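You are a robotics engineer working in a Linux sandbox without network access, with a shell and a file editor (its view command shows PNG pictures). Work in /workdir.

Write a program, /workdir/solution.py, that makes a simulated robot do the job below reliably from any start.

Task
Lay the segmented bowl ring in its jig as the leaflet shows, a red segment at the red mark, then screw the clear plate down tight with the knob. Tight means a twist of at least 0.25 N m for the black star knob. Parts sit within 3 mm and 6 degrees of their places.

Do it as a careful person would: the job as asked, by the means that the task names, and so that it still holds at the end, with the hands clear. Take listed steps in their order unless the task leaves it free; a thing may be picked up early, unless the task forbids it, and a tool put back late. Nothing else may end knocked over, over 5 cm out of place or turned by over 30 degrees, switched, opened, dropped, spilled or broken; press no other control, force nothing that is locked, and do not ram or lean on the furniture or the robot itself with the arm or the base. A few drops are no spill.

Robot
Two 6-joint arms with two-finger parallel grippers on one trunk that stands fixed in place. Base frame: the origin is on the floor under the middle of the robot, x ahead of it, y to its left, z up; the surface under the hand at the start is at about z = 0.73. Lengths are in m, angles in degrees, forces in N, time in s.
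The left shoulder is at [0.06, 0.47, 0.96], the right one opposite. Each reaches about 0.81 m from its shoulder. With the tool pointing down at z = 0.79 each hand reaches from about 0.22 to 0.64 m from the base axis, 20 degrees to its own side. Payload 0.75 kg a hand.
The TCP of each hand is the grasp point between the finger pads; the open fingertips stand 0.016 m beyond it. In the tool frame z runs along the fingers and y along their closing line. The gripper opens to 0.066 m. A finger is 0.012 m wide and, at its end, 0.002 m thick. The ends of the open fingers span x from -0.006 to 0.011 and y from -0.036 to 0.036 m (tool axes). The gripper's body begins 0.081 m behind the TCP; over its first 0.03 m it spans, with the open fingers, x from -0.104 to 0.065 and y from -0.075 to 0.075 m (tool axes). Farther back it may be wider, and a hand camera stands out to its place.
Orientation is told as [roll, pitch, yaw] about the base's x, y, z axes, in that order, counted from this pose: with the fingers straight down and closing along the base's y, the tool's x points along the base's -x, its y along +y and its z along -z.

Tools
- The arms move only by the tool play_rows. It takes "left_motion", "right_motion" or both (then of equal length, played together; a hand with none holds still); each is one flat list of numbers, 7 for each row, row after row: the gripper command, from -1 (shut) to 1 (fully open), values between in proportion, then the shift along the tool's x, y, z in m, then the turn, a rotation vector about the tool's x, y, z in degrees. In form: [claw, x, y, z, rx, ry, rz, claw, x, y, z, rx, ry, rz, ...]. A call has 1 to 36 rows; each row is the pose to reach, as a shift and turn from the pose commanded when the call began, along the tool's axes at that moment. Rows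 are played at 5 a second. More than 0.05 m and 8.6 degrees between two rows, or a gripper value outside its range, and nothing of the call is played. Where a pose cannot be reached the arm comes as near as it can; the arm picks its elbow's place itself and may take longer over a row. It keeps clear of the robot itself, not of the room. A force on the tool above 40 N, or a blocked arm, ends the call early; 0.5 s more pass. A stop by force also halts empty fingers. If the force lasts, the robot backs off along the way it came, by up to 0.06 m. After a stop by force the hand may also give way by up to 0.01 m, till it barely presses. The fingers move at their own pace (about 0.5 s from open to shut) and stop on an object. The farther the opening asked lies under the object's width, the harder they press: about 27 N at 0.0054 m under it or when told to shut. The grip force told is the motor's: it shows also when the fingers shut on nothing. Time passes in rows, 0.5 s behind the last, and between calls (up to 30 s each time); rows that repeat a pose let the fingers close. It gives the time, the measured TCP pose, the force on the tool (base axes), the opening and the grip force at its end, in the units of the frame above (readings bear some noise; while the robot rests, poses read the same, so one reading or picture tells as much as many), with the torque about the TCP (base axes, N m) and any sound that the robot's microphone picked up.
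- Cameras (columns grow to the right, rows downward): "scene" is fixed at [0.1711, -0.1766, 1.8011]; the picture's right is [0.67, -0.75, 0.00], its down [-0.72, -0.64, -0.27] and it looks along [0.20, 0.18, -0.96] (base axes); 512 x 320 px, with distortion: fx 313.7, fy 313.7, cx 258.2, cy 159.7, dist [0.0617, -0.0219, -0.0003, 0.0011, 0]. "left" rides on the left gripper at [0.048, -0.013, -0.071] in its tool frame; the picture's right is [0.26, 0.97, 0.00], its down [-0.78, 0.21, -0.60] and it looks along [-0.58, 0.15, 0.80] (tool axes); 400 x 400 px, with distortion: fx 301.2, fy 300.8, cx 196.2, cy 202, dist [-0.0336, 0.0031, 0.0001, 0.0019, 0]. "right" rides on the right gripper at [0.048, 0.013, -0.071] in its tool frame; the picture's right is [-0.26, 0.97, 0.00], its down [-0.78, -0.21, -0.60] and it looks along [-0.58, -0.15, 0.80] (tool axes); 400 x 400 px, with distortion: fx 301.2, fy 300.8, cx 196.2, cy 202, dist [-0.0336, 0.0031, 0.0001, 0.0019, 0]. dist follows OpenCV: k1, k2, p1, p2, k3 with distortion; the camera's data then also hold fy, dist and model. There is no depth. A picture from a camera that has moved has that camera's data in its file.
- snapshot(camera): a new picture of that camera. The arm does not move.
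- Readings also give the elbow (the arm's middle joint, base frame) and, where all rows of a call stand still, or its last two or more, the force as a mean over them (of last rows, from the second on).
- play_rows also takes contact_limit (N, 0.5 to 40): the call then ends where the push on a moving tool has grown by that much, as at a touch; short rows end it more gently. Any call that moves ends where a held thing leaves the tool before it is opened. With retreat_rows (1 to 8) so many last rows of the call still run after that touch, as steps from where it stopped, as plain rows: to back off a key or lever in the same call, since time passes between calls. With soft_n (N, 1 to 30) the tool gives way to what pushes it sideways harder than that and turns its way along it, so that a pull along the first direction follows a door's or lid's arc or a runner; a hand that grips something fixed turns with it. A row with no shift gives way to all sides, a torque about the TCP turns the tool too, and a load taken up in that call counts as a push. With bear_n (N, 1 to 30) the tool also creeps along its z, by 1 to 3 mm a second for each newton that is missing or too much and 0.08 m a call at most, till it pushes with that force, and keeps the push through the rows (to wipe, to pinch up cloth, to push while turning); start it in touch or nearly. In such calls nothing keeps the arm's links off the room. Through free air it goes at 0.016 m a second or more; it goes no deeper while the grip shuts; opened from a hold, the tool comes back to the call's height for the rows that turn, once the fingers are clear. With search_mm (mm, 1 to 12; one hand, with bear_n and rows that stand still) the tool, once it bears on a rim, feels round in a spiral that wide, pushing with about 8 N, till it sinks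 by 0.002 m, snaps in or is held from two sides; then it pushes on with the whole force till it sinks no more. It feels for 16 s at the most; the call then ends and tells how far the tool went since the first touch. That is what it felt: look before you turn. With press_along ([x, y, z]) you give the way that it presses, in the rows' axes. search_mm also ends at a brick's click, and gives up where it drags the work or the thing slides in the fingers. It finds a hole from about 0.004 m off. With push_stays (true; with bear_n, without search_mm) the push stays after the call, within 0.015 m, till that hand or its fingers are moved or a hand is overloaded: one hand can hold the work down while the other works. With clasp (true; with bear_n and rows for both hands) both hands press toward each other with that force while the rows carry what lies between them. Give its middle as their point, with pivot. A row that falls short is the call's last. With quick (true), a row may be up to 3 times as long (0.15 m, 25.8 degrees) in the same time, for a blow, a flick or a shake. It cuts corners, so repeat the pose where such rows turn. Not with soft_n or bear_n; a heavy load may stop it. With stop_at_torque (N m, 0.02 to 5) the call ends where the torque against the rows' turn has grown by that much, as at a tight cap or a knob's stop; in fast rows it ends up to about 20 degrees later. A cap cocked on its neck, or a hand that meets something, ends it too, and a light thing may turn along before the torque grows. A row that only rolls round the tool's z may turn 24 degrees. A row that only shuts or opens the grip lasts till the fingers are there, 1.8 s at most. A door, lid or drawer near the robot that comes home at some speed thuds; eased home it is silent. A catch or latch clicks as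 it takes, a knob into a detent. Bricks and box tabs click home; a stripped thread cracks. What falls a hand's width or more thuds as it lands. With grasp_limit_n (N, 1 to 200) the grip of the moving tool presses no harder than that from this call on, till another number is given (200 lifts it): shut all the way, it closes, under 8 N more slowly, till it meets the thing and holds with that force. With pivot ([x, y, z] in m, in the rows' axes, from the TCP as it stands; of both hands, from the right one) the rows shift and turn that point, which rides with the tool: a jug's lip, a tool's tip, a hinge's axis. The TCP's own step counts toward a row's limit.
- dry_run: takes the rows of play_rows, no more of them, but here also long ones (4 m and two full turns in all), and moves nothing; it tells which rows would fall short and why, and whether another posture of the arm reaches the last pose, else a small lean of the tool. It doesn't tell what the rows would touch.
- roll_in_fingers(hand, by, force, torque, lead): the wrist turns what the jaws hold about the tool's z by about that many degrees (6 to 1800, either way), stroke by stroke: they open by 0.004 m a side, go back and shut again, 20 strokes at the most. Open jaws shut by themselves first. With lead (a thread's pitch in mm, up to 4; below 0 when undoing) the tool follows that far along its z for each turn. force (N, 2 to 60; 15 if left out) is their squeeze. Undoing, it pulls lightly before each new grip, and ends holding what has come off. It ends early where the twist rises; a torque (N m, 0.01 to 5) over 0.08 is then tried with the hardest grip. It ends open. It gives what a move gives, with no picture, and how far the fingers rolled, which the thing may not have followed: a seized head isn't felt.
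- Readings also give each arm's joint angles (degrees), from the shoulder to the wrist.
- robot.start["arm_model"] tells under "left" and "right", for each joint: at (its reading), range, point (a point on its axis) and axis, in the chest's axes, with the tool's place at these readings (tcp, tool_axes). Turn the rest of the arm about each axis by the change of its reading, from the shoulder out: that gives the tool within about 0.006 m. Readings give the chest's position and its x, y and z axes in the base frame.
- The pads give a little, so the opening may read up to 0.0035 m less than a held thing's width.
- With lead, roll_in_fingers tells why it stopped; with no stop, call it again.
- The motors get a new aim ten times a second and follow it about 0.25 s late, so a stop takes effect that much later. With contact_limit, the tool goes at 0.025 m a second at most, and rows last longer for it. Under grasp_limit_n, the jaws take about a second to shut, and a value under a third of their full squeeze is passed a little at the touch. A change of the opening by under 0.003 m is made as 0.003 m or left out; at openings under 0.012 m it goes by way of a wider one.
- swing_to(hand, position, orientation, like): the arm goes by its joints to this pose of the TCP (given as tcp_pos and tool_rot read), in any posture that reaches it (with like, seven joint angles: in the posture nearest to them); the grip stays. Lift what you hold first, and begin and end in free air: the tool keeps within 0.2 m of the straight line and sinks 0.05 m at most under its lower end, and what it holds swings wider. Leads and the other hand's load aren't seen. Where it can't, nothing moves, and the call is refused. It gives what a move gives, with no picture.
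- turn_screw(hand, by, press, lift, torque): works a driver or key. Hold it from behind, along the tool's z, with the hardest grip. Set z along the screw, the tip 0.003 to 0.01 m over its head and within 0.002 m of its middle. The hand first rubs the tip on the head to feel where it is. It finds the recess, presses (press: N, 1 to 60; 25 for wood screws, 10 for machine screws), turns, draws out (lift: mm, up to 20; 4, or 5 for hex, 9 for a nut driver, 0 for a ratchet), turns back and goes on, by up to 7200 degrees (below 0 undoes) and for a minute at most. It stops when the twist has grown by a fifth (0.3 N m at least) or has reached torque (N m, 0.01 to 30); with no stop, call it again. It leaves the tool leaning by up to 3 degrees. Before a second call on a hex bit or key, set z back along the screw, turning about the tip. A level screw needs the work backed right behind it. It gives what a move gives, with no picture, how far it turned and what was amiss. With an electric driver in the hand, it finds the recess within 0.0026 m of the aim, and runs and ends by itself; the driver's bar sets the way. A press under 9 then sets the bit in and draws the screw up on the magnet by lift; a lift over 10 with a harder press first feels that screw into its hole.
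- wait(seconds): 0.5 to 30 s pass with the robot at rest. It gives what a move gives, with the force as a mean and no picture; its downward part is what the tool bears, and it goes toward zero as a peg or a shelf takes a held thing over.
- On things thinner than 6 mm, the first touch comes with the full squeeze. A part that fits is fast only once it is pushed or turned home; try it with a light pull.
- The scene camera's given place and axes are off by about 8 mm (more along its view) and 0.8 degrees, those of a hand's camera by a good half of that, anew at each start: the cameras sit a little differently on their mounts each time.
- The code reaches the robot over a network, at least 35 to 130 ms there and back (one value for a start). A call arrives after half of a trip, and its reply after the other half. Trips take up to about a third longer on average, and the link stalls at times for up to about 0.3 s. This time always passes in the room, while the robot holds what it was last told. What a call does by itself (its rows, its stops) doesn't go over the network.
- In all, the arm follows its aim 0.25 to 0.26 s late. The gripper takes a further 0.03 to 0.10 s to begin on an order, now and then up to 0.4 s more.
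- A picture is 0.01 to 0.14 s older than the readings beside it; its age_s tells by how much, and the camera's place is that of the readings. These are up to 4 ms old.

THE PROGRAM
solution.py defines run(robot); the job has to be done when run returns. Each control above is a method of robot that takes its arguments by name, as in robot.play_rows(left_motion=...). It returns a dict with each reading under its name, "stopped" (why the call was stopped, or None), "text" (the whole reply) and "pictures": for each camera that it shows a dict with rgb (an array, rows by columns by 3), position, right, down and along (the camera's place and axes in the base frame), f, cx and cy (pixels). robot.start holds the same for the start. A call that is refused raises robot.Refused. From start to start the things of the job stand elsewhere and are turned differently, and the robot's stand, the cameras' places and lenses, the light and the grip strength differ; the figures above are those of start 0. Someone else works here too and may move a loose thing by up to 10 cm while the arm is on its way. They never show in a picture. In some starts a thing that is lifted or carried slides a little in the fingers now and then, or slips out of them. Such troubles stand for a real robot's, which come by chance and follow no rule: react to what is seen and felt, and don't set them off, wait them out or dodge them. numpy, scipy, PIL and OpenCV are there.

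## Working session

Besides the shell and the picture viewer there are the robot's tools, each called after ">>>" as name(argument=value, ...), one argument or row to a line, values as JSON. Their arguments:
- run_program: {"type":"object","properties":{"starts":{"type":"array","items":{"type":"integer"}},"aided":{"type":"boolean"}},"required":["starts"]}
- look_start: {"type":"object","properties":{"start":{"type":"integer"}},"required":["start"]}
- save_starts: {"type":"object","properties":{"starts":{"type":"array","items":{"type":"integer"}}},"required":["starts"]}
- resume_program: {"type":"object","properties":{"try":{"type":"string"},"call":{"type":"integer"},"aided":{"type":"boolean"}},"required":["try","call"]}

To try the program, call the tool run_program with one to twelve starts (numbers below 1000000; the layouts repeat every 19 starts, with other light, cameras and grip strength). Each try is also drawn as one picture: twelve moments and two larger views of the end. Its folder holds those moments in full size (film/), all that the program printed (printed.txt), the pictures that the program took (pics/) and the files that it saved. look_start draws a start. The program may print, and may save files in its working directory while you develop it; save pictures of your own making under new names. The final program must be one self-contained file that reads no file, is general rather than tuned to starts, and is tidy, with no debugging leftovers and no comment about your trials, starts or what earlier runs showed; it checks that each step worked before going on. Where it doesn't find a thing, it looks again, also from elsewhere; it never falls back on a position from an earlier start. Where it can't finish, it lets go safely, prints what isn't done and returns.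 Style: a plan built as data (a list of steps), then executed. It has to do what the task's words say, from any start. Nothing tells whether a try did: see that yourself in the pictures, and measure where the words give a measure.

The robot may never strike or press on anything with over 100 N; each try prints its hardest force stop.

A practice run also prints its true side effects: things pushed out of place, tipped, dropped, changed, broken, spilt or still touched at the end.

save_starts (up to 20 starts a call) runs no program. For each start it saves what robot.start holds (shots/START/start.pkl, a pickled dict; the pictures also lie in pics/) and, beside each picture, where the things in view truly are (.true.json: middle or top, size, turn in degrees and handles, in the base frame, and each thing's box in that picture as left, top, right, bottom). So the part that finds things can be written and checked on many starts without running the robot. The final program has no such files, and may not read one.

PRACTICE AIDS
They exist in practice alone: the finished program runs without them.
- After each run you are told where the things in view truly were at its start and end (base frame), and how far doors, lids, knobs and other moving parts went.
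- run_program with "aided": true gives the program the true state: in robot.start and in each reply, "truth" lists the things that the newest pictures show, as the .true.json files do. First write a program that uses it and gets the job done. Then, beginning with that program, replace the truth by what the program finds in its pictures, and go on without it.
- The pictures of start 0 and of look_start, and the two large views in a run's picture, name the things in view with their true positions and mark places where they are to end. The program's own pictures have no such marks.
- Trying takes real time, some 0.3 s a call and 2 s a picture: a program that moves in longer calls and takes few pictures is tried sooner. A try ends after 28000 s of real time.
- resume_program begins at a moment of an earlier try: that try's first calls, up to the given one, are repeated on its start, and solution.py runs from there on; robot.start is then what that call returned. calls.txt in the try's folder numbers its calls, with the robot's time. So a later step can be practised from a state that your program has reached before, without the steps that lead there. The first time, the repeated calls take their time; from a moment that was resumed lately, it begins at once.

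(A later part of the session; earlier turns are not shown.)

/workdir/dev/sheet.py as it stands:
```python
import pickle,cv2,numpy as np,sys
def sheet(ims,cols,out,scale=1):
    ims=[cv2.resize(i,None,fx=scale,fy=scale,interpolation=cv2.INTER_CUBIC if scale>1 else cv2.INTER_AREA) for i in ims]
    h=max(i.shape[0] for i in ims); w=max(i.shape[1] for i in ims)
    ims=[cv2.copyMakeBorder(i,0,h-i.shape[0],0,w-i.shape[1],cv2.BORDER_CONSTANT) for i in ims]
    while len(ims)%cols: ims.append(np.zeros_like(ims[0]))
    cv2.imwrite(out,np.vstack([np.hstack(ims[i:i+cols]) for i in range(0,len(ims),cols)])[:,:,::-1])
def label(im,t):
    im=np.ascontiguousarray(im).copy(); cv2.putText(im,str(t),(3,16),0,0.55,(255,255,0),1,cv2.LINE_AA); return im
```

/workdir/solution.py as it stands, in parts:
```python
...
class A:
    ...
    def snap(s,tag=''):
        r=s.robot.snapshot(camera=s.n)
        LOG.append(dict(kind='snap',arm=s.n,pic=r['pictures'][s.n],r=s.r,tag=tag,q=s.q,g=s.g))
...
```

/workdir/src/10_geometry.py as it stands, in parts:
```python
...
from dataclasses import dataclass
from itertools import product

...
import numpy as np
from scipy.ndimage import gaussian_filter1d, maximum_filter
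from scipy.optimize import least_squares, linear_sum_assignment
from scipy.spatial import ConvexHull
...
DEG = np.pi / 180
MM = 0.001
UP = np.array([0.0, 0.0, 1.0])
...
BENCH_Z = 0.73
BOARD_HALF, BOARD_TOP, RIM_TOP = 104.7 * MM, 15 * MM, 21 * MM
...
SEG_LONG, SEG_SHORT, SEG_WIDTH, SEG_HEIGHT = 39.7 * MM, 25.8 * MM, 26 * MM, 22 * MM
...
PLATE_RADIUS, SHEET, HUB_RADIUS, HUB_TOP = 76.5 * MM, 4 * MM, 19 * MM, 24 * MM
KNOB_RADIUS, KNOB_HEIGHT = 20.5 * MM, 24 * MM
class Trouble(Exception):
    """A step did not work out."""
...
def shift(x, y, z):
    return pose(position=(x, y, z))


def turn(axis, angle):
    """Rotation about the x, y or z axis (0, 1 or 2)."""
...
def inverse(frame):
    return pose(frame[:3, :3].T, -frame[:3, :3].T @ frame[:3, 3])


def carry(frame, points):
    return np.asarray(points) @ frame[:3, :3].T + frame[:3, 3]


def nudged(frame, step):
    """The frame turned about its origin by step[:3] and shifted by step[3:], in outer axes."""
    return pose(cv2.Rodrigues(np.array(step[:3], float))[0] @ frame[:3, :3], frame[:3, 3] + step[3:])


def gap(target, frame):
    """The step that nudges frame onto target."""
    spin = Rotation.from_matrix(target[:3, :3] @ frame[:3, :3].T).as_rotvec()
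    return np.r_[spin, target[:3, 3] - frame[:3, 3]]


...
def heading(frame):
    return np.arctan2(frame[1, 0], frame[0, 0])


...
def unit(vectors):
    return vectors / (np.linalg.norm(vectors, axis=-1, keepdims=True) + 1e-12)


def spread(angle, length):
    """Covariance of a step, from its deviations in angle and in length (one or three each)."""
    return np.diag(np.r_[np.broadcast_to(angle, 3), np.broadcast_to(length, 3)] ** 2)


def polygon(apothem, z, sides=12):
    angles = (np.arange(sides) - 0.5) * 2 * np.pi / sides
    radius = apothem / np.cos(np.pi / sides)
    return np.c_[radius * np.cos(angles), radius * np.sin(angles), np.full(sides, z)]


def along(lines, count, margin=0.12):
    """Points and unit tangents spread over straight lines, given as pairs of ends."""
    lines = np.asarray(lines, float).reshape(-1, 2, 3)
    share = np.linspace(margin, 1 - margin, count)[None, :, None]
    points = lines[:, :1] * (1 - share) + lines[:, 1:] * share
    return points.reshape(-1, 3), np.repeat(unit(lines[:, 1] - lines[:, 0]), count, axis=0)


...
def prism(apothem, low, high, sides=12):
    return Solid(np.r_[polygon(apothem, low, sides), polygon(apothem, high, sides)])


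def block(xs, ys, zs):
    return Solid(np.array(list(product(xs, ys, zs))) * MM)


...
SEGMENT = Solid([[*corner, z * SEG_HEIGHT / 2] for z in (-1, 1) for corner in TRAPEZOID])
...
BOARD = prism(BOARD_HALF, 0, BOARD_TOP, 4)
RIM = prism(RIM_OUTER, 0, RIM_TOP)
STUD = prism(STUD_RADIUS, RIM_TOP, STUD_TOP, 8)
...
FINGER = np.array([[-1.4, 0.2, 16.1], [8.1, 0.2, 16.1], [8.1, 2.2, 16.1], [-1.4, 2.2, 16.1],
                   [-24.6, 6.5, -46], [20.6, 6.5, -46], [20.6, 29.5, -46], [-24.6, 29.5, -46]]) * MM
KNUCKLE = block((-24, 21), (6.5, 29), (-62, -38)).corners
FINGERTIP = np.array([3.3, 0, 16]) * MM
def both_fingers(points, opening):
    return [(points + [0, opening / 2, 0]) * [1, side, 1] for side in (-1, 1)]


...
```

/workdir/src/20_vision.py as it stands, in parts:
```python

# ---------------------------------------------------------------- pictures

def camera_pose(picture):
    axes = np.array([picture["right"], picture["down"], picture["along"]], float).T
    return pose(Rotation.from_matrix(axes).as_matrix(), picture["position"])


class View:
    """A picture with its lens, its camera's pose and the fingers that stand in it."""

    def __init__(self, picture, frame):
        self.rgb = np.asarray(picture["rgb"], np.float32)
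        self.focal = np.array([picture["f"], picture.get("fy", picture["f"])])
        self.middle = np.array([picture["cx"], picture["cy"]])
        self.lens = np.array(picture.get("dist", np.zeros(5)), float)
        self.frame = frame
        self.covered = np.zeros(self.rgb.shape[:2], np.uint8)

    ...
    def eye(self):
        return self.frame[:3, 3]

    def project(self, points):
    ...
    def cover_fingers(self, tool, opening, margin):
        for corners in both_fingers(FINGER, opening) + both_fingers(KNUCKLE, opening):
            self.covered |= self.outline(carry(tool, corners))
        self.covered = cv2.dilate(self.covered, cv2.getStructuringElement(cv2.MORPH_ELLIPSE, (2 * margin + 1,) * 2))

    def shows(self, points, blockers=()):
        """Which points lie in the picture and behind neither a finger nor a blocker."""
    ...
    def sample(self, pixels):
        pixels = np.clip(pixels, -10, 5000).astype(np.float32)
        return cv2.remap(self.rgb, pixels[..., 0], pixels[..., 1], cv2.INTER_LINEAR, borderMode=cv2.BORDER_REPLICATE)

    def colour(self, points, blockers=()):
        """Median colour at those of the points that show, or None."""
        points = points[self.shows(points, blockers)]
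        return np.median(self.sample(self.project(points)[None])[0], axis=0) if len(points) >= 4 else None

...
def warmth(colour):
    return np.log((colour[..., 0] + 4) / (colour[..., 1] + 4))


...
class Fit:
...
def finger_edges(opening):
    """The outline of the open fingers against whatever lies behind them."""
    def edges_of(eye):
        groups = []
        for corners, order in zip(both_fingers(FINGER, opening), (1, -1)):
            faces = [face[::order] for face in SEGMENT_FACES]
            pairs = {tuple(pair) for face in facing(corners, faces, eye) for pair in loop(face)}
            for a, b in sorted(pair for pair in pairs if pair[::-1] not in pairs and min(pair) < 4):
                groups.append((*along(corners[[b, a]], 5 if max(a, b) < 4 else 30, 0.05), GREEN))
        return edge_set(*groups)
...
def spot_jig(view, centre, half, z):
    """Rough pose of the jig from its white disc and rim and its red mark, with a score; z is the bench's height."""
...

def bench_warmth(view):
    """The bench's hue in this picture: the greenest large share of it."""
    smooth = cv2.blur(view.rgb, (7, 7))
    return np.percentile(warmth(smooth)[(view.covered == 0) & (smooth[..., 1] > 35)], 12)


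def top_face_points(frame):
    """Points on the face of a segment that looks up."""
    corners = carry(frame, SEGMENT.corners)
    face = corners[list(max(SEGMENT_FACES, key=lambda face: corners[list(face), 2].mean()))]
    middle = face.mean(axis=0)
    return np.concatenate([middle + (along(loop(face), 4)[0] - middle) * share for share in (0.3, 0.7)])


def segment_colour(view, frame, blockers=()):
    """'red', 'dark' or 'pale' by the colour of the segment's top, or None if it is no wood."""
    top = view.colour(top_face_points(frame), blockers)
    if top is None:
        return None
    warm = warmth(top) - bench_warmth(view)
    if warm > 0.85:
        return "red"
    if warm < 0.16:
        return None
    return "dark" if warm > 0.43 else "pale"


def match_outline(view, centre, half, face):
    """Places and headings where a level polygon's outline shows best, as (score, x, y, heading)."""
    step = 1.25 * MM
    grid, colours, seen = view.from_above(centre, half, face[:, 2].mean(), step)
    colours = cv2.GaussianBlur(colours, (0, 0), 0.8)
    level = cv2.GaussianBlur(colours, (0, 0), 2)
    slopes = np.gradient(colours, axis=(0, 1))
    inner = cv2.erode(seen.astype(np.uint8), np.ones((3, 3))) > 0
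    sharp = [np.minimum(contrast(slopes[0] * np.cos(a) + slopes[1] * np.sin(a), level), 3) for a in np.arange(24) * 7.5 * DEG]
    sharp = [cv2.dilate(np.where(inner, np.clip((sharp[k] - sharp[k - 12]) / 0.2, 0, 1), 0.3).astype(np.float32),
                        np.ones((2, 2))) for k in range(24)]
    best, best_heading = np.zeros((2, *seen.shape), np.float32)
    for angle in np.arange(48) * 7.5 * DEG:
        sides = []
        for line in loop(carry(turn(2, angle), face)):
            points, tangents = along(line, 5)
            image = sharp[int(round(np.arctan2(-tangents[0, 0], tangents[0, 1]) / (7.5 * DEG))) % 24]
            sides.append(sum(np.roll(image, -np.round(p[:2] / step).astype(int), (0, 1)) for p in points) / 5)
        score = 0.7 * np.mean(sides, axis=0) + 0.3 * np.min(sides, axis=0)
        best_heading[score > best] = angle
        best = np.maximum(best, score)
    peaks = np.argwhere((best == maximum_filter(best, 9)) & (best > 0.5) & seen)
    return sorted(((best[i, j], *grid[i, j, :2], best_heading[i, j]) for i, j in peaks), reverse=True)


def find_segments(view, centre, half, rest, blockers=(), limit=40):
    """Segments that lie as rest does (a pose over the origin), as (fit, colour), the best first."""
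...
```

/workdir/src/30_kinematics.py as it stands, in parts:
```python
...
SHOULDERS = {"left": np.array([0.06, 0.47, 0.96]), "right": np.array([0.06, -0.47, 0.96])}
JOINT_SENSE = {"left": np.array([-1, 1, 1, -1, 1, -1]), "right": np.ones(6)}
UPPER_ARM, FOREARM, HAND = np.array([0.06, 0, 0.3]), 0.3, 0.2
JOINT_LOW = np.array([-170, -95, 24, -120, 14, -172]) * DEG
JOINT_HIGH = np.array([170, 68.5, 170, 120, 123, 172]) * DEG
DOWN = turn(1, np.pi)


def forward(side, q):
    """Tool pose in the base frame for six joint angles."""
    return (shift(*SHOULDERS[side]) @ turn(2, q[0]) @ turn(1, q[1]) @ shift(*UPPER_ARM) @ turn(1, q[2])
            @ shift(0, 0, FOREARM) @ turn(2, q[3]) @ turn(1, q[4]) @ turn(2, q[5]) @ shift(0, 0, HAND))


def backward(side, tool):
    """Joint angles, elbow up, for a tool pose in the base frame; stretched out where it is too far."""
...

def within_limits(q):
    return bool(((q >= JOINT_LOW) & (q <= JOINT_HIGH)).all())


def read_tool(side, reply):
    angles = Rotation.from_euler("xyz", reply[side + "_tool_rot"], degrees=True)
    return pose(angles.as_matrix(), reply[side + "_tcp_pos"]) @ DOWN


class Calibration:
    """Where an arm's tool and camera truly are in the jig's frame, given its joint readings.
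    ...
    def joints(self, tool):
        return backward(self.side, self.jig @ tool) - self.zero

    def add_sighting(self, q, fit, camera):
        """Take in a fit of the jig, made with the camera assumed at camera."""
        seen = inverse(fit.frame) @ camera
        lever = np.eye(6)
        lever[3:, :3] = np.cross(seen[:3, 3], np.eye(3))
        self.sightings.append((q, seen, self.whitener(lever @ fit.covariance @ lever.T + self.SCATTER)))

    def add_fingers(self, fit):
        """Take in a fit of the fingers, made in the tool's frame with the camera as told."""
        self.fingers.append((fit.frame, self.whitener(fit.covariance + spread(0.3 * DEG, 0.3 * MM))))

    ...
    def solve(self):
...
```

```bash
cd /workdir && python3 - <<'EOF'
import re
p='src/20_vision.py'; s=open(p).read()
a=s.index('def bench_warmth'); b=s.index('def top_face_points')
s=s[:a]+'''def hue(colour):
    light = np.log(colour + 4)
    return light[..., ::2] - light[..., 1:2]


def bench_hue(view):
    """The bench's hue in a picture that shows much of it: that of the greenest share."""
    smooth = cv2.blur(view.rgb, (7, 7))
    colours = smooth[(view.covered == 0) & (smooth[..., 1] > 35)]
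    return np.median(hue(colours[warmth(colours) <= np.percentile(warmth(colours), 25)]), axis=0)


'''+s[b:]
a=s.index('def segment_colour'); b=s.index('def match_outline')
s=s[:a]+'''def segment_colour(view, frame, blockers=()):
    """'red', 'dark' or 'pale' by the colour of the segment's top, or None if it is no wood."""
    top = view.colour(top_face_points(frame), blockers)
    around = view.colour(polygon(32 * MM, 0, 24) + frame[:3, 3] - UP * SEG_HEIGHT / 2, [SEGMENT.at(frame), *blockers])
    if top is None or around is None:
        return None
    warm = warmth(top) - view.bench_hue[0]
    if warm > 0.85:
        return "red"
    if warm < 0.16:
        return None
    return "dark" if top[1] < 0.85 * around[1] else "pale"


'''+s[b:]
s=s.replace('''    def __init__(self, picture, frame):
        self.rgb''','''    def __init__(self, picture, frame, bench_hue=None):
        self.rgb''').replace('''        self.frame = frame
        self.covered''','''        self.frame, self.bench_hue = frame, bench_hue
        self.covered''')
open(p,'w').write(s)
EOF
cat > src/40_bench.py <<'EOF'


# ---------------------------------------------------------------- the bench

PLATE = [prism(PLATE_RADIUS, 0, SHEET, 24), prism(HUB_RADIUS, 0, HUB_TOP, 16)]
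KNOB = [prism(KNOB_RADIUS, 0, KNOB_HEIGHT, 10)]
STOCK = {"red": 3, "dark": 3, "pale": 6, "plate": 1, "knob": 1}


@dataclass(eq=False)
class Thing:
    """A part of the kit: loose on the bench, in a hand, or fitted in the jig."""
    kind: str
    frame: np.ndarray
    state: str = "loose"

    @property
    def shape(self):
        return {"plate": PLATE, "knob": KNOB}.get(self.kind, [SEGMENT])

    @property
    def solids(self):
        return [solid.at(self.frame) for solid in self.shape]

    @property
    def place(self):
        return self.frame[:3, 3]


class Bench:
    """What is known of the bench: the parts on it, where it is bare, and how high things stand."""
    CELL, CORNER, SHAPE = 2 * MM, np.array([-0.7, -0.9]), (600, 900)
    LEAFLET_SLOPE, LEAFLET_HEIGHT = 1.45, 0.28

    def __init__(self):
        self.things = []
        self.grid = np.moveaxis(np.indices(self.SHAPE), 0, -1) * self.CELL + self.CORNER
        self.bare = np.zeros(self.SHAPE, bool)

    @classmethod
    def cells(cls, points):
        index = np.clip(np.round((points[..., :2] - cls.CORNER) / cls.CELL), 0, np.array(cls.SHAPE) - 1).astype(int)
        return index[..., 0], index[..., 1]

    def loose(self, kind=None):
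        return [thing for thing in self.things if thing.state == "loose" and kind in (None, thing.kind)]

    def missing(self):
        kinds = [thing.kind for thing in self.things]
        return [kind for kind, count in STOCK.items() if kinds.count(kind) < count]

    def solids(self, *left_out):
        return [solid for thing in self.things if thing.state != "held" and thing not in left_out
                for solid in thing.solids]

    def mark_bare(self, view):
        points = np.dstack([self.grid, np.zeros(self.SHAPE)])
        colours = cv2.blur(view.sample(view.project(points)), (3, 3))
        like_bench = (np.linalg.norm(hue(colours) - view.bench_hue, axis=-1) < 0.09) & (colours[..., 1] > 25)
        like_bench &= view.shows(points) & (np.linalg.norm(points - view.eye, axis=-1) < 1.6 * view.eye[2])
        self.bare |= cv2.morphologyEx(like_bench.astype(np.uint8), cv2.MORPH_OPEN, np.ones((7, 7))) > 0

    def leaflet(self):
        """Heights behind the last bare bench, where the leaflet leans back."""
        x, y = self.grid[:, 0, 0], self.grid[0, :, 1]
        foot = minimum_filter1d(np.where(self.bare, x[:, None], 0.07).max(axis=0), 31)
        foot = np.maximum(foot, np.where(abs(y) < BOARD_HALF + 0.04, BOARD_HALF, 0.07))
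        return np.clip((x[:, None] - foot) * self.LEAFLET_SLOPE, 0, self.LEAFLET_HEIGHT) * (abs(y) < 0.36)

    def terrain(self, margin, *left_out):
        """A function that tells how far points stay above everything, all grown sideways by margin."""
        heights = np.zeros(self.SHAPE, np.float32)
        for solid in sorted([BOARD, RIM, STUD, *self.solids(*left_out)], key=lambda solid: solid.corners[:, 2].max()):
            corners = np.stack(self.cells(solid.corners)[::-1], -1).astype(np.int32)
            cv2.fillConvexPoly(heights, cv2.convexHull(corners), float(solid.corners[:, 2].max()))
        size = 2 * round(margin / self.CELL) + 1
        heights = cv2.dilate(np.maximum(heights, self.leaflet()), cv2.getStructuringElement(cv2.MORPH_ELLIPSE, (size, size)))
        return lambda points: (points[:, 2] - heights[self.cells(points)]).min()
EOF
cat > src/50_arm.py <<'EOF'


# ---------------------------------------------------------------- the arms

def cloud(corners, pitch):
    """Points spread along all lines between the corners of a body."""
    lines = corners[np.array(list(combinations(range(len(corners)), 2)))]
    points = along(lines, int(np.ptp(corners, axis=0).max() / pitch) + 2, 0)[0]
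    return points[np.unique(np.round(points / (pitch / 2)), axis=0, return_index=True)[1]]


FINGER_POINTS = np.r_[FINGER, cloud(FINGER, 5 * MM), KNUCKLE]
BODY_POINTS = np.concatenate([cloud(block(*spans).corners, 14 * MM) for spans in [
    ((-30, 30), (-78, 78), (-115, -78)), ((25, 72), (-35, 35), (-110, -60)),
    ((-112, -30), (-30, 30), (-135, -93)), ((-45, 45), (-45, 45), (-240, -115))]])
WIDE_OPEN, SHUT = 66 * MM, 0.0
HEADROOM = 0.46


def hand_points(opening):
    return np.concatenate([*both_fingers(FINGER_POINTS, opening), BODY_POINTS])


def rates(function, q):
    """How the pose that function gives changes with each joint."""
    here = function(q)
    return np.stack([gap(function(q + step), here) / 1e-5 for step in np.eye(6) * 1e-5], axis=1)


class Arm:
    """One arm with its gripper and camera.

    Friction leaves each joint short of its command, by an amount that depends on the way it last
    moved. The arm learns these lags as it goes and adds them to its commands.
    """
    STILL = np.array([0.02, 0.03, 0.12, 0.25, 0.25, 0.25]) * DEG
    LEARNING = np.array([0.3, 0.7, 0.3, 0.25, 0.3, 0.25])

    def __init__(self, robot, side, bench):
        self.robot, self.side, self.bench = robot, side, bench
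        self.read(robot.start)
        self.command, self.in_step, self.jaws = self.q, False, WIDE_OPEN
        self.lag = np.array([[0.14, 3.0, 0.6, 0.3, 0.5, 0.3], [-0.14, 0.3, -0.1, -0.3, -0.1, -0.3]]) * DEG
        self.thing, self.in_hand, self.bench_hue = None, None, None
        mount = inverse(read_tool(side, robot.start)) @ camera_pose(robot.start["pictures"][side])
        self.cal = Calibration(side, mount, shift(0.45, 0, BENCH_Z))

    @property
    def tool(self):
        return self.cal.tool(self.q)

    def fused(self, q, doubt, tool):
        """Joint angles refined by a reading of the tool's pose, which has more digits."""
        weight = 1 / np.r_[[0.05 * DEG] * 3, [0.1 * MM] * 3]
        slopes = rates(lambda q: forward(self.side, q), q) * weight[:, None]
        pull = slopes.T @ (weight * gap(tool, forward(self.side, q)))
        return q + np.linalg.solve(slopes.T @ slopes + np.eye(6) / doubt ** 2, pull)

    def read(self, reply):
        q = np.delete(reply[self.side + "_joint angles"], 2) * DEG * JOINT_SENSE[self.side]
        self.q = self.fused(q, 0.1 * DEG, read_tool(self.side, reply))
        self.opening = reply[self.side + "_grip_width"]
        self.reply = reply

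    def look(self):
        picture = self.robot.snapshot(camera=self.side)["pictures"][self.side]
        self.q = self.fused(self.q, 0.1 * DEG, camera_pose(picture) @ inverse(self.cal.told_mount))
        view = View(picture, self.tool @ self.cal.mount, self.bench_hue)
        view.cover_fingers(self.tool, self.opening, 4 if self.cal.sightings else 20)
        return view

    def points(self):
        """Points on the hand and on what it holds, in the tool's frame."""
        load = [carry(self.in_hand, cloud(solid.corners, 10 * MM)) for solid in self.thing.shape] if self.thing else []
        return np.concatenate([hand_points(max(self.opening, self.jaws)), *load])

    def reaches(self, tool):
        """Joint angles for a pose, or None where it is out of reach."""
        q = self.cal.joints(tool)
        return q if within_limits(q) and carry(tool, [0, 0, -HAND])[2] < HEADROOM else None

    def wrist_reach(self, q):
        return np.linalg.norm((carry(forward(self.side, q), [0, 0, -HAND]) - SHOULDERS[self.side])[:2])

    def lag_scale(self, q):
        """The shoulder's lag grows with the load on it."""
        return np.array([1, max(self.wrist_reach(q), 0.3) / 0.55, 1, 1, 1, 1])

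    def swing(self, q):
        """Go to q by the joints; this also brings the robot's command in step with ours."""
        tool = forward(self.side, q)
        self.read(self.robot.swing_to(
            hand=self.side, position=tool[:3, 3].tolist(),
            orientation=Rotation.from_matrix((tool @ DOWN)[:3, :3]).as_euler("xyz", degrees=True).tolist(),
            like=np.insert(q * JOINT_SENSE[self.side] / DEG, 2, 0).tolist()))
        self.command, self.in_step = q, True

    def play(self, commands, **options):
        """Play joint commands as rows. Returns why the robot stopped early, or None."""
        queue, last = [], self.command
        for command in commands:
            step = abs(gap(forward(self.side, command), forward(self.side, last)))
            count = int(max(np.linalg.norm(step[:3]) / (7.5 * DEG), np.linalg.norm(step[3:]) / 0.043)) + 1
            queue += list(np.linspace(last, command, count + 1)[1:])
            last = command
        while queue:
            batch, queue = queue[:36], queue[36:]
            origin = inverse(forward(self.side, self.command))
            steps = [gap(origin @ forward(self.side, command), np.eye(4)) for command in batch]
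            rows = [[2 * self.jaws / WIDE_OPEN - 1, *step[3:], *step[:3] / DEG] for step in steps]
            self.read(self.robot.play_rows(**{self.side + "_motion": np.ravel(rows).tolist()}, **options))
            self.command = batch[-1]
            stop = self.reply["stopped"] or next((key for key in self.reply if "out of reach" in key or "would meet" in key), None)
            if stop:
                self.command, self.in_step = self.q, False
                return stop
        return None

    def follow(self, path, free=True, **options):
        """Lead the joints along path. Unless the way is free, nothing is learnt from where they end."""
        commands, command, at, way = [], self.command, self.q, np.full(6, -1)
        for q in path:
            moving = abs(q - at) > self.STILL
            way = np.where(moving, q > at, way)
            command = np.where(moving, q - self.lag[way, range(6)] * self.lag_scale(q), command)
            at = np.where(moving, q, at)
            commands.append(command)
        before = self.q
        stop = self.play(commands + [command], **options)
        if free and self.in_step:
            moved = (way >= 0) & ((self.q - before) * (2 * way - 1) > 0.25 * DEG)
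            surprise = (self.q - self.command) / self.lag_scale(self.q) - self.lag[way, range(6)]
            self.lag[way, range(6)] += moved * self.LEARNING * np.clip(surprise, -DEG, DEG)
        return stop

    def move(self, target, pace=12 * MM, **options):
        """Go straight to target."""
        start = self.tool
        step = gap(target, start)
        count = int(max(np.linalg.norm(step[3:]) / pace, np.linalg.norm(step[:3]) / (4 * DEG))) + 1
        path = [self.cal.joints(nudged(start, step * share)) for share in np.linspace(0, 1, count + 1)[1:]]
        return self.follow([np.clip(q, JOINT_LOW - SPARE, JOINT_HIGH + SPARE) for q in path], **options)

    def trim(self, target, **options):
        """Make a short move to target, with the wrist left alone if that keeps the tool's direction."""
        q, tip = self.q.copy(), shift(*FINGERTIP)
        for _ in range(3):
            slopes = rates(lambda q: self.cal.tool(q) @ tip, q)[3:, :3]
            q[:3] += np.linalg.solve(slopes.T @ slopes + 1e-4 * np.eye(3), slopes.T @ gap(target @ tip, self.cal.tool(q) @ tip)[3:])
        if np.linalg.norm(gap(target, self.cal.tool(q))[:3]) > 1.1 * DEG or not within_limits(q, SPARE):
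            return self.move(target, **options)
        return self.follow([(self.q + q) / 2, q], **options)

    def settle(self, target, within=0.6 * MM):
        """Trim till the fingertips are in place sideways, and nearly so in height."""
        for _ in range(6):
            miss = gap(target @ shift(*FINGERTIP), self.tool @ shift(*FINGERTIP))
            if np.linalg.norm(miss[3:5]) < within and abs(miss[5]) < 1.5 * MM and np.linalg.norm(miss[:3]) < 1.1 * DEG:
                return
            self.trim(target)

    def travel(self, goal):
        """Go to the joint angles goal, lifting the arm over whatever is in the way."""
        clearance, points = self.bench.terrain(14 * MM), self.points()
        margin = 12 * MM if len(self.cal.sightings) > 3 else 60 * MM
        if not self.in_step:
            self.swing(self.command)
        way = gap(self.cal.tool(goal), self.tool)
        count = int(max(abs(goal - self.q).max() / (5.5 * DEG), np.linalg.norm(way[3:]) / 0.025)) + 2
        path = self.q + (goal - self.q) * (0.5 - 0.5 * np.cos(np.linspace(0, np.pi, count + 2)))[:, None]
        lifts = np.zeros(len(path))
        for k, q in enumerate(path):
            while lifts[k] < 40 * DEG and clearance(carry(self.cal.tool(q - [0, lifts[k], 0, 0, 0, 0]), points)) < margin:
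                lifts[k] += 0.5 * DEG
        path[:, 1] -= maximum_filter1d(lifts, 3)
        return self.follow([*path, goal])

    def grip(self, opening):
        self.jaws = opening
        self.play([self.command] * 3)

    def park(self):
        tool = shift(0.28, SHOULDERS[self.side][1], 0.99) @ DOWN
        goal = backward(self.side, tool)
        if not self.cal.sightings:
            self.swing(goal)
        elif abs(goal - self.q).max() > 8 * DEG:
            self.travel(goal)

    def vantages(self, point, distance):
        """Joint angles from which the camera looks at point, each with how steeply it does so."""
        sight = unit(self.cal.mount[:3, :3] @ [0, -0.1, 1])
        clearance, points = self.bench.terrain(14 * MM), self.points()
        for yaw, lean in product(np.arange(0, 360, 15) * DEG, np.array([0, 12, 24, 36]) * DEG):
            attitude = turn(2, yaw) @ turn(1, lean) @ DOWN
            tool = shift(*point) @ attitude @ shift(*(-distance * sight - self.cal.mount[:3, 3]))
            q = self.reaches(tool)
            if q is not None and clearance(carry(tool, points)) > 25 * MM:
                yield q, np.arccos(-carry(attitude, sight)[2])
EOF
python3 - <<'EOF'
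p='/workdir/src/30_kinematics.py'; s=open(p).read()
s=s.replace('''DOWN = turn(1, np.pi)
''','''SPARE = np.array([3, 1.2, 7, 20, 7, 2.5]) * DEG
DOWN = turn(1, np.pi)
''').replace('''def within_limits(q):
    return bool(((q >= JOINT_LOW) & (q <= JOINT_HIGH)).all())''','''def within_limits(q, spare=0):
    return bool(((q >= JOINT_LOW - spare) & (q <= JOINT_HIGH + spare)).all())''')
open(p,'w').write(s)
p='/workdir/src/10_geometry.py'; s=open(p).read()
s=s.replace('from itertools import product','from itertools import combinations, product').replace('gaussian_filter1d, maximum_filter','gaussian_filter1d, maximum_filter, maximum_filter1d, minimum_filter1d').replace('least_squares, linear_sum_assignment','least_squares')
open(p,'w').write(s)
EOF
cat > build.sh <<'EOF'
#!/bin/bash
# usage: build.sh [final | extra dev files...]
cd /workdir
if [ "$1" = final ]; then cat src/*.py > solution.py; else cat src/*.py "$@" dev/logger.py > solution.py; fi
python3 -c "import ast;ast.parse(open('solution.py').read())" && wc -l solution.py
EOF
chmod +x build.sh
cat > dev/logger.py <<'EOF'


# ================= DEV LOGGER =================
import pickle as _pk, sys as _sys, traceback as _tb, time as _time
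LOG=[]; _N=[0]; _T=[0.]
def _who(k=2,n=4):
    f=_sys._getframe(k); o=[]
    while f and len(o)<n:
        if not f.f_code.co_name.startswith(('_','<')): o.append(f.f_code.co_name)
        f=f.f_back
    return '<'.join(o)
def note(kind,**k): LOG.append(dict(kind=kind,n=_N[0],t=_T[0],**k))
class _Proxy:
    def __init__(s,r): s._r=r; s.start=r.start; s.Refused=r.Refused
    def __getattr__(s,name):
        def _call(**k):
            r=getattr(s._r,name)(**k); _N[0]+=1; _T[0]=r.get('t',_T[0])
            d={a:b for a,b in r.items() if a not in('pictures','text','truth')}
            d['pictures']={c:{a:b for a,b in p.items() if a!='rgb'} for c,p in r.get('pictures',{}).items()}
            if name=='snapshot': d['truth']=r.get('truth')
            note('call',name=name,args=k,r=d,who=_who(2,6)); return r
        return _call
_look0=Arm.look
def _look(s):
    v=_look0(s); v.n=_N[0]
    note('look',arm=s.side,who=_who(),frame=v.frame,tool=s.tool,q=s.q,opening=s.opening,hue=s.bench_hue,cal=s.cal.values.copy(),mount=s.cal.mount,pic=LOG[-1]['r']['pictures'][s.side],truth=LOG[-1]['r']['truth'],
         things=[(t.kind,t.frame.copy(),t.state) for t in s.bench.things],in_hand=s.in_hand if s.thing else None)
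    return v
Arm.look=_look
_follow0=Arm.follow
def _follow(s,path,*a,**k):
    q0=s.q; r=_follow0(s,path,*a,**k)
    note('follow',arm=s.side,who=_who(),q0=q0,goal=path[-1],q=s.q,command=s.command,lag=s.lag.copy(),stop=r,miss=gap(s.tool@shift(*FINGERTIP),s.cal.tool(path[-1])@shift(*FINGERTIP)),tool=s.tool)
    return r
Arm.follow=_follow
_fit0=fit_body
def fit_body(view,edges_of,guess,prior,reaches,blockers=()):
    f=_fit0(view,edges_of,guess,prior,reaches,blockers); w=_who()
    if not w.startswith('find_') or f.share>0.5:
        note('fit',who=w,view=getattr(view,'n',0),vframe=view.frame,body=getattr(edges_of,'__qualname__','').split('.')[0],guess=guess,prior=prior,reaches=reaches,frame=f.frame,cov=f.covariance,hits=f.hits,share=f.share,pts=(lambda X:view.project(X[view.shows(X,blockers)]).astype(np.float32))(carry(f.frame,edges_of(carry(inverse(f.frame),view.eye))[0])))
    return f
_print0=print
def print(*a,**k):
    note('print',text=' '.join(map(str,a))); _print0(f'[{_N[0]}]',*a,**k)
_run0=run
def run(robot):
    np.set_printoptions(suppress=True,linewidth=200,precision=2); t0=_time.process_time()
    try: _run0(_Proxy(robot))
    except Exception: _print0(_tb.format_exc()[-1200:])
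    finally:
        _print0('calls',_N[0],'t',_T[0],'cpu',round(_time.process_time()-t0))
        _pk.dump(dict(start={a:b for a,b in robot.start.items() if a!='pictures'},log=LOG),open('log.pkl','wb'))
EOF
```

```text
(no output)
```

```bash
cd /workdir && cat > src/70_job.py <<'EOF'


# ---------------------------------------------------------------- the job

UPRIGHT = shift(0, 0, SEG_HEIGHT / 2)
LOOKOUTS = [(-0.13, 0.09), (-0.11, 0.33), (0.08, 0.29), (-0.02, 0.2), (0.0, 0.45), (0.2, 0.33), (-0.2, 0.0)]


class Job:
    def __init__(self, robot):
        self.bench = Bench()
        self.arms = [Arm(robot, side, self.bench) for side in ("right", "left")]

    def other(self, arm):
        return self.arms[arm is self.arms[0]]

    def look_at(self, arm, point, distance, choose=None):
        """A picture of point from the steepest vantage that is near at hand, or None if there is none."""
        def plain(q, slant):
            return slant + 0.1 * abs(q - arm.q).max()

        vantages = list(arm.vantages(np.r_[point, 0][:3], distance))
        if not vantages:
            return None
        self.other(arm).park()
        arm.travel(min(vantages, key=lambda vantage: (choose or plain)(*vantage))[0])
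        return arm.look()

    def find_jig(self):
        """Find the jig roughly: from where the hands are, else from a row of other places."""
        places = [None] + [(x, y) for x in (0, -0.12) for y in (0, -0.18, 0.18)]
        for place, arm in product(places, self.arms):
            view = arm.look() if place is None else self.look_at(arm, place, 0.3)
            if view:
                frame, score, marked = spot_jig(view, (0, 0), 0.36, 0)
                fit = fit_body(view, jig_edges, frame, spread(4 * DEG, 20 * MM), (12, 8, 6, 4, 3, 2))
                if score > 0.4 and marked and fit.hits > 120 and fit.share > 0.7:
                    for each in self.arms:
                        each.cal = Calibration(each.side, each.cal.told_mount, arm.cal.jig @ frame)
                    return
        raise Trouble("the jig was not found")

    def calibrate(self, arm):
        """Look at the jig from varied postures till the arm's errors are known."""
        tried = []

        def novel(q, slant):
            apart = min((np.linalg.norm((q - old) * [2, 1, 1, 1.5, 1.5, 0.5]) for old in tried), default=0)
            return 0.5 * slant + 6 * max(slant - 35 * DEG, 0) - apart

        for distance in (0.28, 0.22, 0.3, 0.2, 0.26, 0.2, 0.24, 0.3, 0.22, 0.28, 0.33, 0.33):
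            view = self.look_at(arm, (0, 0, RIM_TOP), distance, novel)
            if view is None:
                continue
            tried.append(arm.q)
            in_tool = View(view.picture, arm.cal.told_mount)
            fingers = fit_body(in_tool, finger_edges(arm.opening), arm.cal.told_mount @ inverse(arm.cal.mount),
                               spread(0.5 * DEG, 5 * MM), (30, 20, 10, 5, 3, 2))
            if fingers.share > 0.7:
                arm.cal.add_fingers(fingers)
            guess, _, marked = spot_jig(view, (0, 0), 0.16, 0)
            guess = guess if marked else shift(*guess[:3, 3])
            fit = fit_body(view, jig_edges, guess, spread(4 * DEG, 20 * MM), (12, 8, 6, 4, 3, 2))
            if fit.hits > 120 and fit.share > 0.7 and abs(heading(fit.frame)) < 14 * DEG:
                arm.cal.add_sighting(arm.q, fit, view.frame)
                arm.cal.solve()
            if len(arm.cal.sightings) >= 7:
                return
        if len(arm.cal.sightings) < 4:
            raise Trouble(f"the {arm.side} arm could not be calibrated")

    def take_stock(self, arm, view, centre):
        """Bring the list of loose parts up to date from a picture."""
        if arm.bench_hue is None:
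            arm.bench_hue = view.bench_hue = bench_hue(view)
        self.bench.mark_bare(view)
        for fit, kind in find_segments(view, centre, 0.22, UPRIGHT, [BOARD]):
            if self.bench.terrain(0, *self.bench.things)(fit.frame[None, :3, 3]) > 0:
                self.bench.things = [thing for thing in self.bench.things
                                     if np.linalg.norm(thing.place - fit.frame[:3, 3]) > 22 * MM]
                self.bench.things.append(Thing(kind, fit.frame))

    def survey(self, arm):
        for x, y in LOOKOUTS[:3]:
            point = (x, y if arm.side == "left" else -y)
            view = self.look_at(arm, point, 0.3)
            if view:
                self.take_stock(arm, view, point)
EOF
sed -i 's/        self.rgb = np.asarray(picture\["rgb"\], np.float32)/        self.picture, self.rgb = picture, np.asarray(picture["rgb"], np.float32)/' src/20_vision.py
cat > dev/e5.py <<'EOF'

def run(robot):
    job=Job(robot); job.find_jig()
    for arm in job.arms:
        job.calibrate(arm); job.survey(arm)
        print(arm.side,arm.cal.values/np.r_[[MM]*3,[DEG]*9,[MM]*3],len(arm.cal.fingers),arm.lag/DEG)
        J=job.arms[0].cal.jig; J=shift(*np.round((J[:2,3]-[0.015,0])/0.05)*0.05+[0.015,0],0.73)
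        T=[t for t in robot.start['truth']]
        for t in T:
            if t['name']==('clear press plate' if arm.side=='left' else 'black star knob'):
                p=carry(inverse(J),t['centre'])
                job.look_at(arm,p,0.2); job.look_at(arm,p,0.15); job.look_at(arm,p,0.15,lambda q,s:abs(s-0.8))
    print(len(job.bench.things),job.bench.missing())
    note('bench',bare=job.bench.bare,leaf=job.bench.leaflet(),things=[(t.kind,t.frame) for t in job.bench.things])
EOF
./build.sh dev/e5.py
```

```text
993 solution.py
```

>>> run_program(
  starts=[7,15],
  aided=true,
)

```text
start 7: the program ran to its end; ended at 122 s after 49 calls; force stops 0; side effects: none; picture: runs/008_start7/film.png
truly, at the start (base frame, m): red segment middle [0.456, 0.231, 0.741], turned -114.0 degrees; pale segment middle [0.494, -0.175, 0.741], turned -144.0 degrees; dark segment middle [0.35, 0.041, 0.741], turned -53.0 degrees; pale segment middle [0.347, -0.246, 0.741], turned 65.0 degrees; red segment middle [0.425, -0.381, 0.741], turned -27.0 degrees; pale segment middle [0.339, 0.284, 0.741], turned -57.0 degrees; dark segment middle [0.347, -0.049, 0.741], turned -142.0 degrees; pale segment middle [0.514, 0.129, 0.741], turned 21.0 degrees; red segment middle [0.358, -0.357, 0.741], turned 105.0 degrees; pale segment middle [0.454, 0.368, 0.741], turned -104.0 degrees; dark segment middle [0.604, -0.224, 0.741], turned 120.0 degrees; pale segment middle [0.405, 0.159, 0.741], turned -140.0 degrees; clear press plate middle [0.601, 0.293, 0.742], turned -93.0 degrees; black star knob middle [0.584, -0.126, 0.742], turned -95.0 degrees; dark wooden button middle [0.415, 0.58, 0.749], turned -90.0 degrees; brass cap nut middle [0.415, 0.625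, 0.758], turned -90.0 degrees
truly, at the end (base frame, m): red segment middle [0.456, 0.231, 0.741], turned -114.0 degrees; pale segment middle [0.494, -0.175, 0.741], turned -144.0 degrees; dark segment middle [0.35, 0.041, 0.741], turned -53.0 degrees; pale segment middle [0.347, -0.246, 0.741], turned 65.0 degrees; red segment middle [0.425, -0.381, 0.741], turned -27.0 degrees; pale segment middle [0.339, 0.284, 0.741], turned -57.0 degrees; dark segment middle [0.347, -0.049, 0.741], turned -142.0 degrees; pale segment middle [0.514, 0.129, 0.741], turned 21.0 degrees; pale segment middle [0.454, 0.368, 0.741], turned -104.0 degrees; dark segment middle [0.604, -0.224, 0.741], turned 120.0 degrees; pale segment middle [0.405, 0.159, 0.741], turned -140.0 degrees; clear press plate middle [0.601, 0.293, 0.742], turned -93.0 degrees; black star knob middle [0.584, -0.126, 0.742], turned -95.0 degrees; ring leaflet middle [0.768, -0.019, 0.863], turned -88.0 degrees; dark wooden button middle [0.415, 0.58, 0.749], turned -90.0 degrees; brass cap nut middle [0.415, 0.625, 0.758], turned -90.0 degrees
[40] right [510.35   5.12 730.92   0.47  -0.12  -0.07   1.56   0.33  -1.91  -0.13   0.27   0.54   4.65  -2.17  -3.3 ] 7 [[ 0.16  3.19  0.8   0.25  0.3   0.31]
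 [-0.17  0.51 -0.11 -0.29 -0.05 -0.28]]
Traceback (most recent call last):
  File "solution.py", line 989, in run
    try: _run0(_Proxy(robot))
         ~~~~~^^^^^^^^^^^^^^^
  File "solution.py", line 932, in run
    job.calibrate(arm); job.survey(arm)
    ~~~~~~~~~~~~~^^^^^
  File "solution.py", line 909, in calibrate
    raise Trouble(f"the {arm.side} arm could not be calibrated")
<run_path>.Trouble: the left arm could not be calibrated

calls 49 t 121.9 cpu 4

start 15: the program ran to its end; ended at 127 s after 48 calls; force stops 0; side effects: none; picture: runs/008_start15/film.png
truly, at the start (base frame, m): red segment middle [0.398, 0.043, 0.741], turned -61.0 degrees; pale segment middle [0.564, -0.289, 0.741], turned 149.0 degrees; dark segment middle [0.366, -0.154, 0.741], turned -89.0 degrees; pale segment middle [0.386, -0.364, 0.741], turned 178.0 degrees; red segment middle [0.53, -0.525, 0.741], turned -25.0 degrees; pale segment middle [0.358, 0.177, 0.741], turned -85.0 degrees; dark segment middle [0.37, -0.222, 0.741], turned 170.0 degrees; pale segment middle [0.376, 0.123, 0.741], turned 1.0 degrees; red segment middle [0.383, -0.488, 0.741], turned 165.0 degrees; pale segment middle [0.531, 0.229, 0.741], turned -75.0 degrees; dark segment middle [0.485, -0.414, 0.741], turned 58.0 degrees; pale segment middle [0.459, 0.005, 0.741], turned 99.0 degrees; clear press plate middle [0.58, 0.091, 0.742], turned -81.0 degrees; black star knob middle [0.464, -0.283, 0.742], turned 13.0 degrees
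truly, at the end (base frame, m): red segment middle [0.398, 0.043, 0.741], turned -61.0 degrees; pale segment middle [0.564, -0.289, 0.741], turned 149.0 degrees; dark segment middle [0.366, -0.154, 0.741], turned -89.0 degrees; pale segment middle [0.386, -0.364, 0.741], turned 178.0 degrees; red segment middle [0.53, -0.525, 0.741], turned -25.0 degrees; pale segment middle [0.358, 0.177, 0.741], turned -85.0 degrees; dark segment middle [0.37, -0.222, 0.741], turned 170.0 degrees; pale segment middle [0.376, 0.123, 0.741], turned 1.0 degrees; red segment middle [0.383, -0.488, 0.741], turned 165.0 degrees; pale segment middle [0.531, 0.229, 0.741], turned -75.0 degrees; dark segment middle [0.485, -0.414, 0.741], turned 58.0 degrees; pale segment middle [0.459, 0.005, 0.741], turned 99.0 degrees; clear press plate middle [0.58, 0.091, 0.742], turned -81.0 degrees; black star knob middle [0.464, -0.283, 0.742], turned 13.0 degrees; brass cap nut middle [0.415, 0.475, 0.758], turned -90.0 degrees; dark wooden button middle [0.415, 0.43, 0.749], turned -90.0 degrees
[38] right [ 511.63 -146.94  730.71    0.45   -0.23    0.19    0.88    0.32   -5.42    0.24   -0.02   -0.22   -4.38   -1.44    0.76] 7 [[ 0.15  2.91  0.53  0.21  0.2   0.34]
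 [-0.19  0.45 -0.01 -0.14 -0.09 -0.19]]
Traceback (most recent call last):
  File "solution.py", line 989, in run
    try: _run0(_Proxy(robot))
         ~~~~~^^^^^^^^^^^^^^^
  File "solution.py", line 932, in run
    job.calibrate(arm); job.survey(arm)
    ~~~~~~~~~~~~~^^^^^
  File "solution.py", line 909, in calibrate
    raise Trouble(f"the {arm.side} arm could not be calibrated")
<run_path>.Trouble: the left arm could not be calibrated

calls 48 t 126.7 cpu 4
```

```bash
cd /workdir/dev && cat > lv.py <<'EOF'
# log viewer: lv.py RUN [from to] [-p n,n,.. | -p who-substring] [-s scale]
import pickle,sys,glob,os
os.chdir('/workdir/dev')
exec(''.join(open(f).read() for f in sorted(glob.glob('../src/*.py'))))
from sheet import sheet,label
np.set_printoptions(suppress=True,linewidth=220,precision=1)
U=np.array([DEG]*3+[MM]*3)
def rundir(r): return sorted(glob.glob(f'../runs/{r}*'))[-1] if not r.startswith('s') else sorted(glob.glob(f'../runs/*_start{r[1:]}'))[-1]
def load(r):
    d=rundir(r); L=pickle.load(open(d+'/log.pkl','rb')); L['dir']=d
    files=sorted((f for f in glob.glob(d+'/pics/*.png') if not os.path.basename(f).startswith('000')),key=lambda f:int(os.path.basename(f).split('_')[0]))
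    looks=[e for e in L['log'] if e['kind']=='look']
    for e,f in zip(looks,files[-len(looks):] if looks else []): e['file']=f
    L['looks']={e['n']:e for e in looks}; return L
def getview(e,frame=None):
    v=View(dict(e['pic'],rgb=cv2.imread(e['file'])[:,:,::-1]),e['frame'],e['hue']); v.cover_fingers(e['tool'],e['opening'],4); return v
def image(v,sc=1.5): return cv2.resize(np.clip(255*(v.rgb/255)**0.7,0,255).astype(np.uint8),None,fx=sc,fy=sc,interpolation=cv2.INTER_CUBIC)
def dots(im,px,sc,col=(255,0,255),r=11):
    for u in px: cv2.circle(im,tuple(np.round(((u+.5)*sc-.5)*16).astype(int)),r,col,-1,cv2.LINE_AA,4)
    return im
def show(L,ns,sc=1.0,cols=4,out='a.png',marks=True):
    ims=[]
    for n in ns:
        e=L['looks'][n]; im=image(getview(e),sc)
        for f in L['log']:
            if marks and f['kind']=='fit' and f['n']==n: dots(im,f['pts'],sc,(255,0,255) if f['share']>0.66 else (0,255,255))
        ims.append(label(im,f"{n} {e['arm'][0]} {e['who'][:34]}"))
    sheet(ims,min(cols,len(ims)),out)
def line(e):
    k=e['kind']
    if k=='follow': return f"{e['arm'][0]} {e['who'][:38]:38} at {carry(e['tool'],FINGERTIP)/MM} miss {e['miss']/U} {e['stop'] or ''}"
    if k=='fit' and not e['who'].startswith('find_'): return f"  fit {e['body']} {e['who'][:25]} {e['hits']} {e['share']:.2f} d {gap(e['frame'],e['guess'])/U}"
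    if k=='look': return f"{e['arm'][0]} LOOK {e['who']} open {e['opening']*1e3:.1f}"
    if k=='print': return 'PRINT '+e['text']
    if k=='call' and e['name'] not in('snapshot','play_rows'): return 'CALL '+e['name']+' '+str(e['r'].get('stopped'))
if __name__=='__main__':
    a=sys.argv[1:]; L=load(a[0]); opt={a[i]:a[i+1] for i in range(len(a)-1) if a[i] in('-p','-s','-c','-g','-m')}
    nums=[int(x) for x in a[1:3] if x.isdigit()] if len(a)>2 and a[1].isdigit() else []
    lo,hi=nums if len(nums)==2 else (0,10**9)
    if '-p' in opt:
        p=opt['-p']; ns=[int(x) for x in p.split(',')] if p[0].isdigit() else [n for n,e in L['looks'].items() if (p=='all' or p in e['who']) and lo<=n<=hi]
        show(L,ns,float(opt.get('-s',1)),int(opt.get('-c',4)),marks='-m' not in opt); print(ns)
    else:
        for e in L['log']:
            t=line(e)
            if t and lo<=e['n']<=hi and opt.get('-g','') in t: print(e['n'],t)
EOF
python3 lv.py s7
```

```text
1 r LOOK find_jig<run<run open 66.0
2 CALL swing_to None
3 CALL swing_to None
5 r travel<look_at<calibrate<run           at [-18.7 -18.9 191.7] miss [-0.3  0.1  0.3  0.8  0.8 -8.4] 
6 r LOOK look_at<calibrate<run<run open 66.0
6   fit finger_edges calibrate<run<run 104 0.99 d [ 0.1 -0.2 -0.6 -5.1  2.5  3. ]
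6   fit jig_edges calibrate<run<run 273 0.96 d [ 0.2 -1.2 -0.6  0.6 -0.6 -2.7]
7 CALL swing_to None
10 r travel<look_at<calibrate<run           at [ 10.  -19.3 134.3] miss [-0.2  0.3 -0.1 -1.  -0.9 -0.9] 
11 r LOOK look_at<calibrate<run<run open 66.0
11   fit finger_edges calibrate<run<run 99 0.94 d [ 0.2 -0.2 -0.5  0.5  0.   0.1]
11   fit jig_edges calibrate<run<run 272 0.96 d [-0.5  0.8  0.5 -0.7  1.3 -2.2]
12 CALL swing_to None
15 r travel<look_at<calibrate<run           at [ -3.4 -35.8 212.3] miss [-0.2  0.3 -0.1 -1.4 -0.7 -1.8] 
16 r LOOK look_at<calibrate<run<run open 66.0
16   fit finger_edges calibrate<run<run 104 0.99 d [-0.1 -0.1 -0.1 -0.   0.  -0. ]
16   fit jig_edges calibrate<run<run 319 0.98 d [ 0.   0.2 -0.   0.1  0.1  0.1]
17 CALL swing_to None
20 r travel<look_at<calibrate<run           at [ 19.7   7.4 121.9] miss [ 0.5 -0.6 -0.3  1.1  0.6  6.6] 
21 r LOOK look_at<calibrate<run<run open 66.0
21   fit finger_edges calibrate<run<run 101 0.96 d [-0.1 -0.1 -0.1 -0.  -0.  -0. ]
21   fit jig_edges calibrate<run<run 247 0.91 d [-0.1 -0.1  0.  -0.3 -0.3 -0.2]
22 CALL swing_to None
24 r travel<look_at<calibrate<run           at [-72.  -39.4 154.9] miss [-0.3  0.  -0.   0.4 -1.4  0.7] 
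25 r LOOK look_at<calibrate<run<run open 66.0
25   fit finger_edges calibrate<run<run 104 0.99 d [-0.  -0.1 -0.1 -0.   0.   0.1]
25   fit jig_edges calibrate<run<run 311 1.00 d [-0.3  0.1 -1.2 -0.3 -0.4  0. ]
26 CALL swing_to None
27 r travel<look_at<calibrate<run           at [ -9.6 -16.6 114.8] miss [ 0.1  0.5 -0.1 -1.1 -0.4 -0.8] 
28 r LOOK look_at<calibrate<run<run open 66.0
28   fit finger_edges calibrate<run<run 105 1.00 d [-0.1 -0.1 -0.1 -0.   0.  -0. ]
28   fit jig_edges calibrate<run<run 269 0.96 d [ 0.1  0.1  0.  -0.2 -0.  -0.1]
29 CALL swing_to None
30 r travel<look_at<calibrate<run           at [ 23.6  -9.6 149.3] miss [-0.3  0.2  0.1 -0.4  1.5 -5.4] 
31 r LOOK look_at<calibrate<run<run open 66.0
31   fit finger_edges calibrate<run<run 103 0.98 d [-0.1 -0.1 -0.1 -0.  -0.  -0. ]
31   fit jig_edges calibrate<run<run 286 0.94 d [ 0.1  0.  -0.   0.   0.3 -0. ]
32 CALL swing_to None
33 r travel<look_at<survey<run              at [-108.7 -118.9  192.7] miss [ 0.   0.1  0.2  0.1  0.7 -0.2] 
34 r LOOK look_at<survey<run<run open 66.0
35 CALL swing_to None
36 r travel<look_at<survey<run              at [-115.4 -365.3  192.1] miss [ 0.1  0.1  0.1  0.6  0.7 -0.8] 
37 r LOOK look_at<survey<run<run open 66.0
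38 CALL swing_to None
39 r travel<look_at<survey<run              at [  54.6 -314.1  194.6] miss [-0.1 -0.1 -0.3  1.  -0.4  1.5] 
40 r LOOK look_at<survey<run<run open 66.0
40 PRINT right [510.35   5.12 730.92   0.47  -0.12  -0.07   1.56   0.33  -1.91  -0.13   0.27   0.54   4.65  -2.17  -3.3 ] 7 [[ 0.16  3.19  0.8   0.25  0.3   0.31]
 [-0.17  0.51 -0.11 -0.29 -0.05 -0.28]]
41 CALL swing_to None
42 r travel<look_at<run<run                 at [  61.1 -141.5  108.9] miss [ 0.3 -0.  -0.1  0.6  0.8  2.3] 
43 r LOOK look_at<run<run open 66.0
44 CALL swing_to None
45 r travel<look_at<run<run                 at [  65.6 -134.9   56.4] miss [ 0.1 -0.  -0.4 -0.4  0.6 -0.9] 
46 r LOOK look_at<run<run open 66.0
47 CALL swing_to None
48 r travel<look_at<run<run                 at [  81.7 -138.7   55.4] miss [ 0.  -0.2  0.2 -0.   0.6  0.7] 
49 r LOOK look_at<run<run open 66.0
```

```bash
cd /workdir/dev && cat > t5.py <<'EOF'
from lv import *
class R: start=pickle.load(open('../shots/7/start.pkl','rb'))
job=Job(R)
for arm in job.arms:
    for x in (0.51,0.58):
        arm.cal=Calibration(arm.side,arm.cal.told_mount,shift(x,0,0.73))
        print(arm.side,x,len(list(arm.vantages(np.array([0,0,.02]),0.28))),len(arm.points()))
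L=load('s7'); print(gap(L['looks'][1]['frame'],np.eye(4))/U,[ (e['frame']/1e-3)[:3,3] for e in L['log'] if e['kind']=='fit'][:1])
EOF
python3 t5.py; python3 lv.py s7 -p 34,37,40,43,46,49 -s 1.4 -c 3
```

```text
right 0.51 12 1153
right 0.58 4 1153
left 0.51 13 1153
left 0.58 5 1153
[ 117.1   90.6   29.  -213.1  -44.8  402.6] [array([80.7, -4.8,  3.8])]
[34, 37, 40, 43, 46, 49]
```

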